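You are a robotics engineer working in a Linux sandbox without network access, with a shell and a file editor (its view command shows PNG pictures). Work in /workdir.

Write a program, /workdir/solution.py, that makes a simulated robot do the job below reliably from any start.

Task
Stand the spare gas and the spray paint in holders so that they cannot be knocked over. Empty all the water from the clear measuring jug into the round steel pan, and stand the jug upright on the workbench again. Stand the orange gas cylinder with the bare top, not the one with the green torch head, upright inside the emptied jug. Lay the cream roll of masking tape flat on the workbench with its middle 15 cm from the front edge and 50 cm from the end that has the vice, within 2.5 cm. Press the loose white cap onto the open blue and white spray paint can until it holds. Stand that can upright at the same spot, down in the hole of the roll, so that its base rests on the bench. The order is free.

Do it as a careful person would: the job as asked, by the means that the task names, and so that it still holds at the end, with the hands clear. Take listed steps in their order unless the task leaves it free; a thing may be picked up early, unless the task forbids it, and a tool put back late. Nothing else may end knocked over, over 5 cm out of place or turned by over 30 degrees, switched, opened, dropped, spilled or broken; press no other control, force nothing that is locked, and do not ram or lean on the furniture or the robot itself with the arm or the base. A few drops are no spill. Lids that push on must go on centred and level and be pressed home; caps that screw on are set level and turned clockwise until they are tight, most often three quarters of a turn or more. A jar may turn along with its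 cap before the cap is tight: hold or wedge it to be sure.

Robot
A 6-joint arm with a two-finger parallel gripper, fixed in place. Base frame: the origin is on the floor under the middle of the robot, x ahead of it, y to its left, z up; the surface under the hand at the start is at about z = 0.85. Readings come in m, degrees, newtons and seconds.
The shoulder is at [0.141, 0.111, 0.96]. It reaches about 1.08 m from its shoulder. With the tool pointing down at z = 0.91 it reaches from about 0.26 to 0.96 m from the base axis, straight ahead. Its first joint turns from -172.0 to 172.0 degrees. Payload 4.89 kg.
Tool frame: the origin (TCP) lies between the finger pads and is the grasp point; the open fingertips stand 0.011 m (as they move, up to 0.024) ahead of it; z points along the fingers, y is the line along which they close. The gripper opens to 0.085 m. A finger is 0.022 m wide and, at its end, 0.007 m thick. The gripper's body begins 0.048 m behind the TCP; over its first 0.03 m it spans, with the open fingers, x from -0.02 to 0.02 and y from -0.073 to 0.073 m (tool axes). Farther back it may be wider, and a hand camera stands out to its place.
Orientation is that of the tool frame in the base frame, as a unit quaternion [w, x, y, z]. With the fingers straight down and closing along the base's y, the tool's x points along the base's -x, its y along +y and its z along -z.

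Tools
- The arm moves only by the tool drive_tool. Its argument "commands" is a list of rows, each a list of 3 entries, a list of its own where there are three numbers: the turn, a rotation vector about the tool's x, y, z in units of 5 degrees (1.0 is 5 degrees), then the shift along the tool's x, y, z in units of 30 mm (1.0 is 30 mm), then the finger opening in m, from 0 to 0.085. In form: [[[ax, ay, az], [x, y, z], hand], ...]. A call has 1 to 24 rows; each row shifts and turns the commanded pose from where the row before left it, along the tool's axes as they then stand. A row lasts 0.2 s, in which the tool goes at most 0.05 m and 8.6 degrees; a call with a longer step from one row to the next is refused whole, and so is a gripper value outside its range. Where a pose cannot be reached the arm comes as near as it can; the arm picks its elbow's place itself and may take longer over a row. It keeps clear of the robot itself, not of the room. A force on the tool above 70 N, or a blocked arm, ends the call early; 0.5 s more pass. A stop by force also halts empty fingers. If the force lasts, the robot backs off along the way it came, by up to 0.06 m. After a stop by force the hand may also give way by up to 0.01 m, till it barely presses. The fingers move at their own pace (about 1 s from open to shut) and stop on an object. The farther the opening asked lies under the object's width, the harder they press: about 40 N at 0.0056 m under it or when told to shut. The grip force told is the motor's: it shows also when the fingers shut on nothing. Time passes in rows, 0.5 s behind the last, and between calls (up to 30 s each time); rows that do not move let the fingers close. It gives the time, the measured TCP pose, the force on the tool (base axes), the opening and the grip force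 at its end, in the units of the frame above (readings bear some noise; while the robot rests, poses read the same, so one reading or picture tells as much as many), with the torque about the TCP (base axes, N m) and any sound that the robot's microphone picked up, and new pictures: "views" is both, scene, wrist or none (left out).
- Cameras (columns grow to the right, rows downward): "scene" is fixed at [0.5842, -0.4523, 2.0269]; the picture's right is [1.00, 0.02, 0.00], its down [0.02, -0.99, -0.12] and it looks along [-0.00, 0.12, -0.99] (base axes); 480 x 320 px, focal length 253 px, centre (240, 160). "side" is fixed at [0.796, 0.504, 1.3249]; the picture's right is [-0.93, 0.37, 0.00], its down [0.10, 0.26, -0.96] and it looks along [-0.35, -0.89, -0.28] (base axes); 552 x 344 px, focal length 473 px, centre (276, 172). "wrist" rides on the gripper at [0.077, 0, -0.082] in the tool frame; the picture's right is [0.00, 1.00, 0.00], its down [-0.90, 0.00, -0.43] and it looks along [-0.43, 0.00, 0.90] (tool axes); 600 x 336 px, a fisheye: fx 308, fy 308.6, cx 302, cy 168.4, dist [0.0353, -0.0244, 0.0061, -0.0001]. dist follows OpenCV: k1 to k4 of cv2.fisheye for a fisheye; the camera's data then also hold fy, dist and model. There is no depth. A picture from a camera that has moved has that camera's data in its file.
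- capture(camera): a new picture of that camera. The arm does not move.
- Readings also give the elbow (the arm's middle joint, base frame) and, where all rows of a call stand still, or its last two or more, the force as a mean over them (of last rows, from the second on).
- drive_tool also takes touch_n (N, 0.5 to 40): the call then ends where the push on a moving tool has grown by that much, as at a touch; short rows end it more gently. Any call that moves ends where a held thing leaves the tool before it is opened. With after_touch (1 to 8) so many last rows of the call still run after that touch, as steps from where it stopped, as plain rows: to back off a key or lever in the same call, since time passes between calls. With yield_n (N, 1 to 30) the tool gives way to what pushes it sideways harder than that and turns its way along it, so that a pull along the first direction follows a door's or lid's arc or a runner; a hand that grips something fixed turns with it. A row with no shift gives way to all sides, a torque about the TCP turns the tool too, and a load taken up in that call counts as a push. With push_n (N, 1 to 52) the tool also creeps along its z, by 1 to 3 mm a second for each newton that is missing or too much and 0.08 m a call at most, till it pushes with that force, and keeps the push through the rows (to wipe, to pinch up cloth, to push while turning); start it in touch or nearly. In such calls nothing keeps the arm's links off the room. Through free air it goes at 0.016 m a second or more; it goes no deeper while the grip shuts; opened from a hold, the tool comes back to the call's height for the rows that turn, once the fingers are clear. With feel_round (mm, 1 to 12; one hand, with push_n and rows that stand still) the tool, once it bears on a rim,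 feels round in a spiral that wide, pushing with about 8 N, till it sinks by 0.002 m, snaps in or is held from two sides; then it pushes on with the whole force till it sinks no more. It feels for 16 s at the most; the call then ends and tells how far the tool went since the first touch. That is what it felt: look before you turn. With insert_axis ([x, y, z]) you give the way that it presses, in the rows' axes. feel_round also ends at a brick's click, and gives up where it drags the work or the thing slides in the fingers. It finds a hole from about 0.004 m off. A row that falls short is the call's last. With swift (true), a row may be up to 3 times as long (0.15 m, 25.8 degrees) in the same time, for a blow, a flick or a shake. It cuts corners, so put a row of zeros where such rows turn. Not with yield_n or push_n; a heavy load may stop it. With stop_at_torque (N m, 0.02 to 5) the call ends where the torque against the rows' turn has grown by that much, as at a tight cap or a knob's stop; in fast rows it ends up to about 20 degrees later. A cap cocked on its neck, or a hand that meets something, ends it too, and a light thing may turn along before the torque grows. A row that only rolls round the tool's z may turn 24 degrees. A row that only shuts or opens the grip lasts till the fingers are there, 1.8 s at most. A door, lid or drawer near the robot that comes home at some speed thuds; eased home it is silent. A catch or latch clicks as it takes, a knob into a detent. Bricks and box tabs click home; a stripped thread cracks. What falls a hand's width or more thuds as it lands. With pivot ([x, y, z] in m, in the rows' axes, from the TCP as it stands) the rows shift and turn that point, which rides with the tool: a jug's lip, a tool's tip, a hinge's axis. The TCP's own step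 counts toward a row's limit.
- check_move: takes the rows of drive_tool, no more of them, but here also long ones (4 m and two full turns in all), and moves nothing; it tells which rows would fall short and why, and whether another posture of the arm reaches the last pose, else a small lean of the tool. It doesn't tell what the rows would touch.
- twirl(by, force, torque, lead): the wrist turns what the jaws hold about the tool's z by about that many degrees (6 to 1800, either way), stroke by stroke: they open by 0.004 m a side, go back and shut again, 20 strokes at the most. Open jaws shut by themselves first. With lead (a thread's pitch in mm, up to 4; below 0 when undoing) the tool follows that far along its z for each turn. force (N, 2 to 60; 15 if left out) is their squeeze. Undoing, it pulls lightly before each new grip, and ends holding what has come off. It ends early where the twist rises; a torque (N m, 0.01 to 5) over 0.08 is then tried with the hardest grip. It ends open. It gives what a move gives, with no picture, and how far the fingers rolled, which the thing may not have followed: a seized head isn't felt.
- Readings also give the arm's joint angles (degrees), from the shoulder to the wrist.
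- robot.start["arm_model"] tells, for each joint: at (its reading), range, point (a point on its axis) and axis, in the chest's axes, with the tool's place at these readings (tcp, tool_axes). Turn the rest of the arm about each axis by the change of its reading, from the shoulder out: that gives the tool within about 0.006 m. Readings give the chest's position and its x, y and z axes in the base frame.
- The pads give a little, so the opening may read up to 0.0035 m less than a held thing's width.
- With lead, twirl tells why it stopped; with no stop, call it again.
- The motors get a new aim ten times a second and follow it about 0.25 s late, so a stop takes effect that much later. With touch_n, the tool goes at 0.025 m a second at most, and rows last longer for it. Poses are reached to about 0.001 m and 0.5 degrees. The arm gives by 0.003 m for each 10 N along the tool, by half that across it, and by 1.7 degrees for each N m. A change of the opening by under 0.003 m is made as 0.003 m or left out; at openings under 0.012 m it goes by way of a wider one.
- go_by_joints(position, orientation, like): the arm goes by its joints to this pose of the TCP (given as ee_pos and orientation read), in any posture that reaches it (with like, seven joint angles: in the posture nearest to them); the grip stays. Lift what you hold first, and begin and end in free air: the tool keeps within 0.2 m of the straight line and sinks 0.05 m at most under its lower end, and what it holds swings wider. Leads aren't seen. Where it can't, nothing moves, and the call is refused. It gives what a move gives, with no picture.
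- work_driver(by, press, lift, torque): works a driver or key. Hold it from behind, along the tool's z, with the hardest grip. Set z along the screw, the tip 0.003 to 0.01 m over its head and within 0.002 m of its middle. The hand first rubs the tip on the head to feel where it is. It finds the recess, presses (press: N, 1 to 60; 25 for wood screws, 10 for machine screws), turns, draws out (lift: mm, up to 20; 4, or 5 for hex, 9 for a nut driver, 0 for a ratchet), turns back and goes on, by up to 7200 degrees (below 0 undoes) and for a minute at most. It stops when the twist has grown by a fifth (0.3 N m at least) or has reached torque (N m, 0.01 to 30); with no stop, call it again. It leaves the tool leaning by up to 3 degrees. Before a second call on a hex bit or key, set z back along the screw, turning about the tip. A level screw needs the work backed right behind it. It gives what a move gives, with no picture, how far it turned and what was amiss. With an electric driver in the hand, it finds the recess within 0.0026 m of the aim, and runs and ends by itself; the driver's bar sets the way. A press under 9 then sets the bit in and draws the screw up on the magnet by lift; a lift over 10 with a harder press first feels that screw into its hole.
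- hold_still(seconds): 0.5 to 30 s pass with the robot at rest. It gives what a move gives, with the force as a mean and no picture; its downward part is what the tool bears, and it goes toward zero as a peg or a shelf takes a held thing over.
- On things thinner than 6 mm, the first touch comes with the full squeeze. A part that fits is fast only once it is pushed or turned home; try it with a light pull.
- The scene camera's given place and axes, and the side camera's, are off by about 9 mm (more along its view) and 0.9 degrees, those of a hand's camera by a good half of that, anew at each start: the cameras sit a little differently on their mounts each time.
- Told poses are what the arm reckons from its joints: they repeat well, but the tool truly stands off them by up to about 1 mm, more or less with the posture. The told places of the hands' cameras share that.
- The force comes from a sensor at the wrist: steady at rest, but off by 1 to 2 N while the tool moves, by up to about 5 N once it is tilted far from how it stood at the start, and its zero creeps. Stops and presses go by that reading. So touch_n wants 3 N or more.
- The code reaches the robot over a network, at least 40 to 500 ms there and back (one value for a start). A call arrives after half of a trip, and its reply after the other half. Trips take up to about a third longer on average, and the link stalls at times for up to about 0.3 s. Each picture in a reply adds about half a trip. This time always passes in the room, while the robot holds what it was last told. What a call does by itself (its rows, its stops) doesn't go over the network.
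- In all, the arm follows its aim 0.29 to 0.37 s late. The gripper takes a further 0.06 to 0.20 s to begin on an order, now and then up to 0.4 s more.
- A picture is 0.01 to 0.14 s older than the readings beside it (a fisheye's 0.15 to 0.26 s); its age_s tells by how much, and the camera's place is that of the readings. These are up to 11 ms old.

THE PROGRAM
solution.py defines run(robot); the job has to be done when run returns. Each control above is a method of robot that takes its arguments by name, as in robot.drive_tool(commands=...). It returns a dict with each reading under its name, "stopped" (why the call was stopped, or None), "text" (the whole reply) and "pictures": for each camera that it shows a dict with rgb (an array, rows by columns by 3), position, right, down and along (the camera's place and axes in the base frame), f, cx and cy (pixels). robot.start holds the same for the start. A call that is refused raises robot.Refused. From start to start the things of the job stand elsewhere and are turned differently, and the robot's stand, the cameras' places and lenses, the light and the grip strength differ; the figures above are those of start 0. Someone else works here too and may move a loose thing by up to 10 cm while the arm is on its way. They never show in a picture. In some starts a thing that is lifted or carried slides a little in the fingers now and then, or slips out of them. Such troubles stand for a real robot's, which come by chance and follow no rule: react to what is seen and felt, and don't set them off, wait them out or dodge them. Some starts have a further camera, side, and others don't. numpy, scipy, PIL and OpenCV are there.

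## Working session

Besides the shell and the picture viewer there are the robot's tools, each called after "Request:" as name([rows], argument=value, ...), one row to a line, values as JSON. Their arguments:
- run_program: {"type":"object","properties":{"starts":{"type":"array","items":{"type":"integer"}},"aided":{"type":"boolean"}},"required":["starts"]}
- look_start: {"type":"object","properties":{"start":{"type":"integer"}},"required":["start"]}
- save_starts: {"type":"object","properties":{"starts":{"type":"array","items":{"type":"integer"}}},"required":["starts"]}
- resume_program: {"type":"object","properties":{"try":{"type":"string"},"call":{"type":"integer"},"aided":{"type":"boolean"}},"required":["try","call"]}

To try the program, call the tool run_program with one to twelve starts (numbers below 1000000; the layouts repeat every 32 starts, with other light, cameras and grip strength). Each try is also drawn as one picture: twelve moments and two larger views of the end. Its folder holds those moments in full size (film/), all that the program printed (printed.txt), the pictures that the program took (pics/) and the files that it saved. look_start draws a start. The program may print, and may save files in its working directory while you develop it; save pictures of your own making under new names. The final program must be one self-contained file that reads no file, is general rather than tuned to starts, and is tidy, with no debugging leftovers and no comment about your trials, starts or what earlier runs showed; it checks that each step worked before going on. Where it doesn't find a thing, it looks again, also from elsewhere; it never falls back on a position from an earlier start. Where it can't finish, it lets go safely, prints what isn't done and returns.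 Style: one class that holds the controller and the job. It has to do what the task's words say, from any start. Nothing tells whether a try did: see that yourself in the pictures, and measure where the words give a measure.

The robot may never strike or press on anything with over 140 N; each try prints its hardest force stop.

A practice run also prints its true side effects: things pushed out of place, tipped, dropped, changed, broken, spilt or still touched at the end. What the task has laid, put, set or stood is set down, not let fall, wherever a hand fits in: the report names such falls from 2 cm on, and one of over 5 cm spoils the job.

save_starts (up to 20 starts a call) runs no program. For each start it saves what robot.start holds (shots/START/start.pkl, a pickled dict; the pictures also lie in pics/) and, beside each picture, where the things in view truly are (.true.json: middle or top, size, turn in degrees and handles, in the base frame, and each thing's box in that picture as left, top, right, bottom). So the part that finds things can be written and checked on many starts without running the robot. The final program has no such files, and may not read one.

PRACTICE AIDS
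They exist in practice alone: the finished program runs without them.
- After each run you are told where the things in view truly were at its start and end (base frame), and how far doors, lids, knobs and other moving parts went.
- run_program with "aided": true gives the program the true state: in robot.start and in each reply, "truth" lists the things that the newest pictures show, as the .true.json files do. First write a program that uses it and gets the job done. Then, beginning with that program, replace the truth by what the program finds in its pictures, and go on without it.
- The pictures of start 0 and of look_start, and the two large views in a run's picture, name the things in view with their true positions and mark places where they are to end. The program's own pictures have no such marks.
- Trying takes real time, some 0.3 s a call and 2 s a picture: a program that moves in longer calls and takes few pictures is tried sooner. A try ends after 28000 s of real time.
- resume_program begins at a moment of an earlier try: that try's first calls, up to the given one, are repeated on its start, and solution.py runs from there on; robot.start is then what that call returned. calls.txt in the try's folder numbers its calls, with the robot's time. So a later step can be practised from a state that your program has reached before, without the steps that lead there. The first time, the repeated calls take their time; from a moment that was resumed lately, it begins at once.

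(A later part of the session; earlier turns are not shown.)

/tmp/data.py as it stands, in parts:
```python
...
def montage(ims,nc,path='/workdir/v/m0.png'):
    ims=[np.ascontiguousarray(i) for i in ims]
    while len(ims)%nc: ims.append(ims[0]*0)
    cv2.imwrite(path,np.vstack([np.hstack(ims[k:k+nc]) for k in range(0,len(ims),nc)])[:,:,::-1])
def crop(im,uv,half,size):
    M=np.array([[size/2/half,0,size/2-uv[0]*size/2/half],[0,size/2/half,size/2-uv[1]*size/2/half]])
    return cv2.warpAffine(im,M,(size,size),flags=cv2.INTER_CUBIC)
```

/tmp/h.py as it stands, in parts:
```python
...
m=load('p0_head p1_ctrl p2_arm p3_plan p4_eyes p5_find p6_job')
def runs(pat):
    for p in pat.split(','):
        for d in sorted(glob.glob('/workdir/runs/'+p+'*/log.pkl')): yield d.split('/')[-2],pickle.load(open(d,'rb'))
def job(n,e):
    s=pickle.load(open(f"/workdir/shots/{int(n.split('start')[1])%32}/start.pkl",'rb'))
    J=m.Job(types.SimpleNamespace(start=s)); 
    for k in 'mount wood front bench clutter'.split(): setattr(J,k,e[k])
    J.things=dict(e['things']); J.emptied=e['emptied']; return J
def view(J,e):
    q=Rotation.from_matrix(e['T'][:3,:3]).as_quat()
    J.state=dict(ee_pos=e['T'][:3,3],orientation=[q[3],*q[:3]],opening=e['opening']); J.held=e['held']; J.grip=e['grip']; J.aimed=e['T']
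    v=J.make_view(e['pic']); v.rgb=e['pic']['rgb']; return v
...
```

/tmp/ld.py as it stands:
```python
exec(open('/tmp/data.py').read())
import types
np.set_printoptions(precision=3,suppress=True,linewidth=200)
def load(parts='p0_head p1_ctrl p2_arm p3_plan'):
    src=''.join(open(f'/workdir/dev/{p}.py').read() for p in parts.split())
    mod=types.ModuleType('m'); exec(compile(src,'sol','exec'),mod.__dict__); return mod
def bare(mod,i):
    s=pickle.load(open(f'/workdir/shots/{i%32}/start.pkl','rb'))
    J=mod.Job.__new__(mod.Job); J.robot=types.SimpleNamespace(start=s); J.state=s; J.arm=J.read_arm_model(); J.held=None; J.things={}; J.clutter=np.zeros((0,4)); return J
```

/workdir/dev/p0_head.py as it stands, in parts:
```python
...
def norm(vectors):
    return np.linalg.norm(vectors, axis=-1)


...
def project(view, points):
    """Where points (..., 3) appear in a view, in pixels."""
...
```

Request:
run_program(starts=[64,65,67,68,70,71,73,75,76,78], aided=true)

```text
start 64: the program ran to its end; ended at 239 s after 100 calls; force stops 0; side effects: spray can was let fall 3 cm into its place; picture: runs/016_start64/film.png
truly, at the start (base frame, m): measuring jug middle [0.594, -0.206, 0.922], turned -104.0 degrees; quench pan middle [0.593, -0.641, 0.9], turned -25.0 degrees; workbench top top [0.813, -0.318, 0.85], turned -135.0 degrees; gas cylinder middle [0.763, -0.076, 0.988], turned 127.0 degrees; masking tape middle [0.273, -0.554, 0.862], turned 50.0 degrees; spray can middle [0.45, -0.496, 0.939], turned -27.0 degrees; lid middle [0.212, -0.453, 0.876], turned -135.0 degrees; vice jaw middle [0.028, -0.551, 0.92], slid to 0.0 (shut 0.0, open 0.08); vice screw bar middle [-0.025, -0.498, 0.896], turned to 0.0 degrees (shut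 0.0, open 200.0)
truly, at the end (base frame, m): measuring jug middle [0.594, -0.206, 0.922], turned -104.0 degrees; quench pan middle [0.593, -0.641, 0.9], turned -25.0 degrees; workbench top top [0.813, -0.318, 0.85], turned -135.0 degrees; gas cylinder middle [0.762, -0.084, 0.988], turned 120.0 degrees; masking tape middle [0.355, -0.424, 0.862], turned 95.0 degrees; spray can middle [0.383, -0.448, 0.964], turned -27.0 degrees; lid middle [0.247, -0.459, 0.876], turned -129.0 degrees
truly, parts that move: vice jaw slides from 0 (shut) to 80 (open) mm: 0 at the start, 0 to 0 on the way, 0 at the end; vice screw bar turns from 0 (shut) to 200 (open) degrees: 0 at the start, 0 to 0 on the way, 0 at the end

start 65: the program ran to its end; ended at 256 s after 105 calls; force stops 0; side effects: spray paint was dropped, not set down; spray can was let fall 5 cm into its place; picture: runs/016_start65/film.png
truly, at the start (base frame, m): measuring jug middle [0.508, -0.186, 0.922], turned -115.0 degrees; quench pan middle [0.523, -0.736, 0.9], turned -38.0 degrees; workbench top top [0.813, -0.318, 0.85], turned -135.0 degrees; gas cylinder middle [0.684, -0.215, 0.988], turned -39.0 degrees; masking tape middle [0.356, -0.535, 0.862], turned 48.0 degrees; spray can middle [0.452, -0.377, 0.939], turned -134.0 degrees; vice jaw middle [0.028, -0.551, 0.92], slid to 0.0 (shut 0.0, open 0.08); lid middle [0.212, -0.453, 0.876], turned -135.0 degrees; vice screw bar middle [-0.025, -0.498, 0.896], turned to 0.0 degrees (shut 0.0, open 200.0)
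truly, at the end (base frame, m): measuring jug middle [0.508, -0.186, 0.922], turned -115.0 degrees; quench pan middle [0.523, -0.736, 0.9], turned -38.0 degrees; workbench top top [0.813, -0.318, 0.85], turned -135.0 degrees; gas cylinder middle [0.685, -0.215, 0.988], turned -37.0 degrees; masking tape middle [0.354, -0.423, 0.862], turned 20.0 degrees; spray can middle [0.447, -0.379, 0.939], turned -135.0 degrees; lid middle [0.213, -0.453, 0.876], turned -133.0 degrees
truly, parts that move: vice jaw slides from 0 (shut) to 80 (open) mm: 0 at the start, 0 to 0 on the way, 0 at the end; vice screw bar turns from 0 (shut) to 200 (open) degrees: 0 at the start, 0 to 0 on the way, 0 at the end

start 67: the program ran to its end; ended at 330 s after 141 calls; force stops 0; side effects: gas cylinder on the floor; spray can was let fall 4 cm into its place; picture: runs/016_start67/film.png
truly, at the start (base frame, m): measuring jug middle [0.624, -0.264, 0.922], turned -56.0 degrees; quench pan middle [0.69, -0.802, 0.9], turned -166.0 degrees; workbench top top [0.884, -0.389, 0.85], turned -135.0 degrees; gas cylinder middle [0.803, -0.1, 0.988], turned -73.0 degrees; masking tape middle [0.291, -0.67, 0.862], turned -37.0 degrees; spray can middle [0.474, -0.321, 0.939], turned -32.0 degrees; lid middle [0.283, -0.523, 0.876], turned -135.0 degrees
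truly, at the end (base frame, m): measuring jug middle [0.622, -0.267, 0.922], turned -53.0 degrees; quench pan middle [0.69, -0.802, 0.9], turned -166.0 degrees; workbench top top [0.884, -0.389, 0.85], turned -135.0 degrees; gas cylinder middle [0.397, 0.167, 0.036], turned -112.0 degrees; masking tape middle [0.426, -0.494, 0.862], turned -23.0 degrees; spray can middle [0.474, -0.32, 0.939], turned -31.0 degrees; lid middle [0.302, -0.438, 0.876], turned -127.0 degrees
truly, parts that move: vice jaw slides from 0 (shut) to 80 (open) mm: 0 at the start, 0 to 0 on the way, 0 at the end; vice screw bar turns from 0 (shut) to 200 (open) degrees: 0 at the start, 0 to 0 on the way, 0 at the end

start 68: the program ran to its end; ended at 405 s after 172 calls; force stops 0; side effects: spray paint/cap on the floor; spray can was let fall 4 cm into its place; picture: runs/016_start68/film.png
truly, at the start (base frame, m): measuring jug middle [0.602, -0.244, 0.922], turned -164.0 degrees; quench pan middle [0.652, -0.684, 0.9], turned -73.0 degrees; workbench top top [0.849, -0.354, 0.85], turned -135.0 degrees; gas cylinder middle [0.79, -0.062, 0.988], turned 53.0 degrees; masking tape middle [0.305, -0.694, 0.862], turned -64.0 degrees; spray can middle [0.448, -0.325, 0.939], turned -120.0 degrees
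truly, at the end (base frame, m): measuring jug middle [0.596, -0.235, 0.922], turned 165.0 degrees; quench pan middle [0.652, -0.684, 0.9], turned -73.0 degrees; workbench top top [0.849, -0.354, 0.85], turned -135.0 degrees; gas cylinder middle [0.523, -0.367, 0.885], turned 1.0 degrees; masking tape middle [0.39, -0.459, 0.862], turned -109.0 degrees; spray can middle [0.436, -0.327, 0.939], turned 177.0 degrees
truly, parts that move: vice jaw slides from 0 (shut) to 80 (open) mm: 0 at the start, 0 to 0 on the way, 0 at the end; vice screw bar turns from 0 (shut) to 200 (open) degrees: 0 at the start, 0 to 0 on the way, 0 at the end

start 70: the program ran to its end; ended at 329 s after 141 calls; force stops 0; side effects: water jug tipped; spray paint tipped; spilled 498 ml or g; spray paint was dropped, not set down; something was spilt; spray can was let fall 11 cm into its place; picture: runs/016_start70/film.png
truly, at the start (base frame, m): measuring jug middle [0.58, -0.247, 0.922], turned 159.0 degrees; quench pan middle [0.651, -0.671, 0.9], turned 134.0 degrees; workbench top top [0.849, -0.354, 0.85], turned -135.0 degrees; gas cylinder middle [0.746, -0.03, 0.988], turned 96.0 degrees; masking tape middle [0.268, -0.736, 0.862], turned 49.0 degrees; spray can middle [0.529, -0.512, 0.939], turned 2.0 degrees
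truly, at the end (base frame, m): measuring jug middle [0.502, -0.302, 0.898], turned 123.0 degrees; quench pan middle [0.651, -0.671, 0.9], turned 134.0 degrees; workbench top top [0.849, -0.354, 0.85], turned -135.0 degrees; gas cylinder middle [0.363, -0.375, 0.888], turned 110.0 degrees; masking tape middle [0.338, -0.477, 0.862], turned 72.0 degrees; spray can middle [0.506, -0.51, 0.883], turned 84.0 degrees; lid middle [0.238, -0.462, 0.876], turned -135.0 degrees
truly, parts that move: vice jaw slides from 0 (shut) to 80 (open) mm: 0 at the start, 0 to 0 on the way, 0 at the end; vice screw bar turns from 0 (shut) to 200 (open) degrees: 0 at the start, 0 to 0 on the way, 0 at the end

start 71: the program ran to its end; ended at 255 s after 100 calls; force stops 0; side effects: spray can was let fall 3 cm into its place; picture: runs/016_start71/film.png
truly, at the start (base frame, m): measuring jug middle [0.486, -0.162, 0.922], turned -152.0 degrees; quench pan middle [0.596, -0.602, 0.9], turned -61.0 degrees; workbench top top [0.813, -0.318, 0.85], turned -135.0 degrees; gas cylinder middle [0.791, -0.092, 0.988], turned 25.0 degrees; masking tape middle [0.343, -0.698, 0.862], turned -68.0 degrees; spray can middle [0.582, -0.285, 0.939], turned 133.0 degrees
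truly, at the end (base frame, m): measuring jug middle [0.486, -0.162, 0.922], turned -152.0 degrees; quench pan middle [0.596, -0.602, 0.9], turned -61.0 degrees; workbench top top [0.813, -0.318, 0.85], turned -135.0 degrees; gas cylinder middle [0.67, -0.134, 0.988], turned 19.0 degrees; masking tape middle [0.354, -0.424, 0.862], turned -53.0 degrees; spray can middle [0.544, -0.321, 0.939], turned 138.0 degrees; lid middle [0.515, -0.389, 0.876], turned -19.0 degrees
truly, parts that move: vice jaw slides from 0 (shut) to 80 (open) mm: 0 at the start, 0 to 0 on the way, 0 at the end; vice screw bar turns from 0 (shut) to 200 (open) degrees: 0 at the start, 0 to 0 on the way, 0 at the end

start 73: the program ran to its end; ended at 257 s after 103 calls; force stops 0; side effects: spray can was let fall 3 cm into its place; picture: runs/016_start73/film.png
truly, at the start (base frame, m): measuring jug middle [0.58, -0.219, 0.922], turned -115.0 degrees; quench pan middle [0.68, -0.73, 0.9], turned 87.0 degrees; workbench top top [0.884, -0.389, 0.85], turned -135.0 degrees; gas cylinder middle [0.833, -0.247, 0.988], turned 68.0 degrees; masking tape middle [0.32, -0.801, 0.862], turned -56.0 degrees; spray can middle [0.651, -0.46, 0.939], turned 140.0 degrees; lid middle [0.283, -0.523, 0.876], turned -135.0 degrees; vice jaw middle [0.099, -0.622, 0.92], slid to 0.0 (shut 0.0, open 0.08); vice screw bar middle [0.046, -0.569, 0.896], turned to 0.0 degrees (shut 0.0, open 200.0)
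truly, at the end (base frame, m): measuring jug middle [0.58, -0.219, 0.922], turned -115.0 degrees; quench pan middle [0.68, -0.73, 0.9], turned 87.0 degrees; workbench top top [0.884, -0.389, 0.85], turned -135.0 degrees; gas cylinder middle [0.819, -0.244, 0.988], turned 74.0 degrees; masking tape middle [0.427, -0.494, 0.862], turned -53.0 degrees; spray can middle [0.652, -0.46, 0.939], turned 143.0 degrees; lid middle [0.436, -0.528, 0.901], turned -124.0 degrees
truly, parts that move: vice jaw slides from 0 (shut) to 80 (open) mm: 0 at the start, 0 to 0 on the way, 0 at the end; vice screw bar turns from 0 (shut) to 200 (open) degrees: 0 at the start, 0 to 0 on the way, 0 at the end

start 75: the program ran to its end; ended at 332 s after 139 calls; force stops 0; side effects: spray can was let fall 4 cm into its place; picture: runs/016_start75/film.png
truly, at the start (base frame, m): measuring jug middle [0.653, -0.21, 0.922], turned -116.0 degrees; quench pan middle [0.563, -0.721, 0.9], turned -147.0 degrees; workbench top top [0.849, -0.353, 0.85], turned -135.0 degrees; gas cylinder middle [0.697, -0.009, 0.988], turned 24.0 degrees; masking tape middle [0.271, -0.684, 0.862], turned 148.0 degrees; spray can middle [0.49, -0.363, 0.939], turned 128.0 degrees; vice jaw middle [0.063, -0.587, 0.92], slid to 0.0 (shut 0.0, open 0.08); vice screw bar middle [0.011, -0.534, 0.896], turned to 0.0 degrees (shut 0.0, open 200.0); lid middle [0.248, -0.488, 0.876], turned -135.0 degrees
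truly, at the end (base frame, m): measuring jug middle [0.653, -0.21, 0.922], turned -116.0 degrees; quench pan middle [0.563, -0.721, 0.9], turned -147.0 degrees; workbench top top [0.849, -0.353, 0.85], turned -135.0 degrees; gas cylinder middle [0.797, -0.187, 0.886], turned 37.0 degrees; masking tape middle [0.389, -0.458, 0.862], turned -122.0 degrees; spray can middle [0.491, -0.362, 0.939], turned 131.0 degrees; lid middle [0.247, -0.488, 0.876], turned -132.0 degrees
truly, parts that move: vice jaw slides from 0 (shut) to 80 (open) mm: 0 at the start, 0 to 0 on the way, 0 at the end; vice screw bar turns from 0 (shut) to 200 (open) degrees: 0 at the start, 0 to 0 on the way, 0 at the end

start 76: the program ran to its end; ended at 448 s after 175 calls; force stops 0; side effects: gas cylinder on the floor; spray paint was dropped, not set down; spray can was let fall 5 cm into its place; picture: runs/016_start76/film.png
truly, at the start (base frame, m): measuring jug middle [0.62, -0.23, 0.922], turned 84.0 degrees; quench pan middle [0.534, -0.705, 0.9], turned -131.0 degrees; workbench top top [0.813, -0.318, 0.85], turned -135.0 degrees; gas cylinder middle [0.77, -0.045, 0.988], turned 5.0 degrees; masking tape middle [0.272, -0.788, 0.862], turned 155.0 degrees; spray can middle [0.431, -0.313, 0.939], turned 33.0 degrees
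truly, at the end (base frame, m): measuring jug middle [0.581, -0.249, 0.922], turned 137.0 degrees; quench pan middle [0.534, -0.705, 0.9], turned -131.0 degrees; workbench top top [0.813, -0.318, 0.85], turned -135.0 degrees; gas cylinder middle [-1.059, 0.136, 0.036], turned -160.0 degrees; masking tape middle [0.354, -0.424, 0.862], turned -160.0 degrees; spray can middle [0.417, -0.337, 0.939], turned 34.0 degrees; lid middle [0.173, -0.406, 0.876], turned -69.0 degrees
truly, parts that move: vice jaw slides from 0 (shut) to 80 (open) mm: 0 at the start, 0 to 0 on the way, 0 at the end; vice screw bar turns from 0 (shut) to 200 (open) degrees: 0 at the start, 0 to 0 on the way, 0 at the end

start 78: the program ran to its end; ended at 189 s after 81 calls; force stops 0; side effects: none; picture: runs/016_start78/film.png
truly, at the start (base frame, m): measuring jug middle [0.574, -0.225, 0.922], turned -106.0 degrees; quench pan middle [0.605, -0.773, 0.9], turned 138.0 degrees; workbench top top [0.849, -0.353, 0.85], turned -135.0 degrees; gas cylinder middle [0.703, -0.014, 0.988], turned 173.0 degrees; masking tape middle [0.305, -0.75, 0.862], turned -52.0 degrees; spray can middle [0.361, -0.327, 0.939], turned -125.0 degrees; lid middle [0.248, -0.488, 0.876], turned -135.0 degrees
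truly, at the end (base frame, m): measuring jug middle [0.574, -0.225, 0.922], turned -106.0 degrees; quench pan middle [0.605, -0.773, 0.9], turned 138.0 degrees; workbench top top [0.849, -0.353, 0.85], turned -135.0 degrees; gas cylinder middle [0.688, -0.065, 0.988], turned 172.0 degrees; masking tape middle [0.344, -0.662, 0.862], turned -54.0 degrees; spray can middle [0.361, -0.327, 0.939], turned -125.0 degrees; vice jaw middle [0.063, -0.587, 0.92], slid to 0.0 (shut 0.0, open 0.08); lid middle [0.321, -0.405, 0.876], turned -130.0 degrees; vice screw bar middle [0.011, -0.534, 0.896], turned to 0.0 degrees (shut 0.0, open 200.0)
truly, parts that move: vice jaw slides from 0 (shut) to 80 (open) mm: 0 at the start, 0 to 0 on the way, 0 at the end; vice screw bar turns from 0 (shut) to 200 (open) degrees: 0 at the start, 0 to 0 on the way, 0 at the end
```

```bash
cd /workdir && cat > /tmp/b1.py <<'EOF'
exec(open('/tmp/h.py').read())
for n,L in runs(sys.argv[1]):
    s=n
    for l in open(f'/workdir/runs/{n}/out.txt'):
        k=re.search(r'SLIP\S* (\w+) ([\d.]+) \[(.*?)\]',l)
        if not k: continue
        name,t,p=k[1],float(k[2]),np.array(k[3].split(),float)
        E=[e for e in L if e['t']>t and INV[name] in e['seen']]
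        if not E: s+=f' | {name} h{p[2]-.85:.2f} unseen'; continue
        tr=E[min(2,len(E)-1)]['truth'][INV[name]] if E[min(2,len(E)-1)]['t']<t+60 else E[0]['truth'][INV[name]]
        s+=f" | {name} h{p[2]-.85:.2f} tilt{tr['tilt']:.0f} d{m.norm(np.array(tr['centre'][:2])-p[:2]):.2f} z{tr['centre'][2]:.3f}"
    print(s)
EOF
python3 /tmp/b1.py 016
```

```text
016_start64 | gas h0.09 tilt0 d0.04 z0.988 | can h0.06 tilt0 d0.04 z0.964 | cap h0.20 tilt0 d0.00 z0.876
016_start65 | gas h0.07 tilt0 d0.04 z0.988 | can h0.06 tilt0 d0.08 z0.939 | cap h0.13 tilt0 d0.00 z0.876
016_start67 | gas h0.04 tilt90 d0.48 z0.036 | can h0.06 tilt0 d0.05 z0.939 | cap h0.20 tilt0 d0.01 z0.876
016_start68 | gas h0.18 tilt90 d0.16 z0.885 | can h0.06 tilt0 d0.03 z0.939 | cap h0.20 unseen
016_start70 | gas h0.18 tilt91 d0.28 z0.887 | can h0.06 tilt90 d0.12 z0.883 | cap h0.20 tilt0 d0.07 z0.876
016_start71 | gas h0.14 tilt0 d0.00 z0.988 | can h0.06 tilt0 d0.07 z0.939 | cap h0.20 tilt180 d0.04 z0.876
016_start73 | gas h0.05 tilt0 d0.09 z0.988 | can h0.04 tilt0 d0.00 z0.939 | cap h0.20 tilt0 d0.08 z0.901
016_start75 | gas h0.18 tilt90 d0.15 z0.886 | can h0.06 tilt0 d0.04 z0.939 | cap h0.20 tilt0 d0.06 z0.876
016_start76 | gas h0.05 tilt90 d1.80 z0.036 | can h0.06 tilt0 d0.09 z0.939 | cap h0.20 tilt180 d0.16 z0.876
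016_start78 | gas h0.17 tilt0 d0.01 z0.988 | tape h0.04 tilt0 d0.05 z0.862 | cap h0.20 tilt0 d0.07 z0.876
```

```bash
cd /workdir && grep -h TILT runs/016_*/out.txt | cut -c1-130 | head; cat > /tmp/b2.py <<'EOF'
exec(open('/tmp/h.py').read())
ims=[]
for n,L in runs('016'):
    for name in ('gas','can','cap','jug'):
        best=None
        for i,e in enumerate(L):
            t=e['truth'].get(INV[name])
            if e['cam']=='wrist' and INV[name] in e['seen'] and t['tilt']>30 and t['centre'][2]>.8:
                J=job(n,e); v=view(J,e); p=m.project(v,np.array(t['centre'])); d=m.norm(v.place[:3,3]-t['centre'])+m.norm(p-[300,130])/1000
                if best is None or d<best[0]: best=(d,crop(v.rgb,p,35 if name=='cap' else 110,260),i,t)
        if best: ims.append(best[1]); print(n,name,best[2],{k:v for k,v in best[3].items() if k not in('name','box')})
montage(ims,7)
EOF
python3 /tmp/b2.py
```

```text
   [41] 272.1 locate can [0.3643, -0.3833, 0.85] e0.41 c0.48 err 190.1 TILT 90
   [42] 276.3 locate can [0.3568, -0.3679, 0.85] e0.54 c0.45 err 206.0 TILT 90
   [28] 239.8 locate cap [0.5143, -0.3895, 0.85] e1.15 c0.37 err 0.9 TILT 180
   [29] 245.4 locate cap [0.5134, -0.3891, 0.85] e1.43 c0.25 err 1.6 TILT 180
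016_start68 gas 40 {'centre': [0.523, -0.367, 0.885], 'size': [0.073, 0.073, 0.276], 'yaw': 1.0, 'tilt': 90, 'foot_top_z': [0.835, 0.935]}
016_start70 gas 48 {'centre': [0.363, -0.375, 0.888], 'size': [0.073, 0.073, 0.276], 'yaw': 110.0, 'tilt': 92, 'foot_top_z': [0.832, 0.943]}
016_start70 can 48 {'centre': [0.506, -0.51, 0.883], 'size': [0.066, 0.066, 0.179], 'yaw': 84.0, 'tilt': 90, 'foot_top_z': [0.836, 0.93]}
016_start70 jug 18 {'centre': [0.51, -0.331, 0.901], 'size': [0.173, 0.12, 0.145], 'yaw': 135.0, 'tilt': 86, 'foot_top_z': [0.821, 0.981], 'handles': [[0.449, -0.281, 0.886]]}
016_start71 cap 29 {'centre': [0.515, -0.389, 0.876], 'size': [0.066, 0.066, 0.051], 'yaw': -19.0, 'tilt': 180, 'foot_top_z': [0.85, 0.901]}
016_start75 gas 17 {'centre': [0.797, -0.187, 0.886], 'size': [0.073, 0.073, 0.276], 'yaw': 37.0, 'tilt': 90, 'foot_top_z': [0.841, 0.931]}
016_start76 cap 46 {'centre': [0.173, -0.406, 0.876], 'size': [0.066, 0.066, 0.051], 'yaw': -69.0, 'tilt': 180, 'foot_top_z': [0.85, 0.901]}
```

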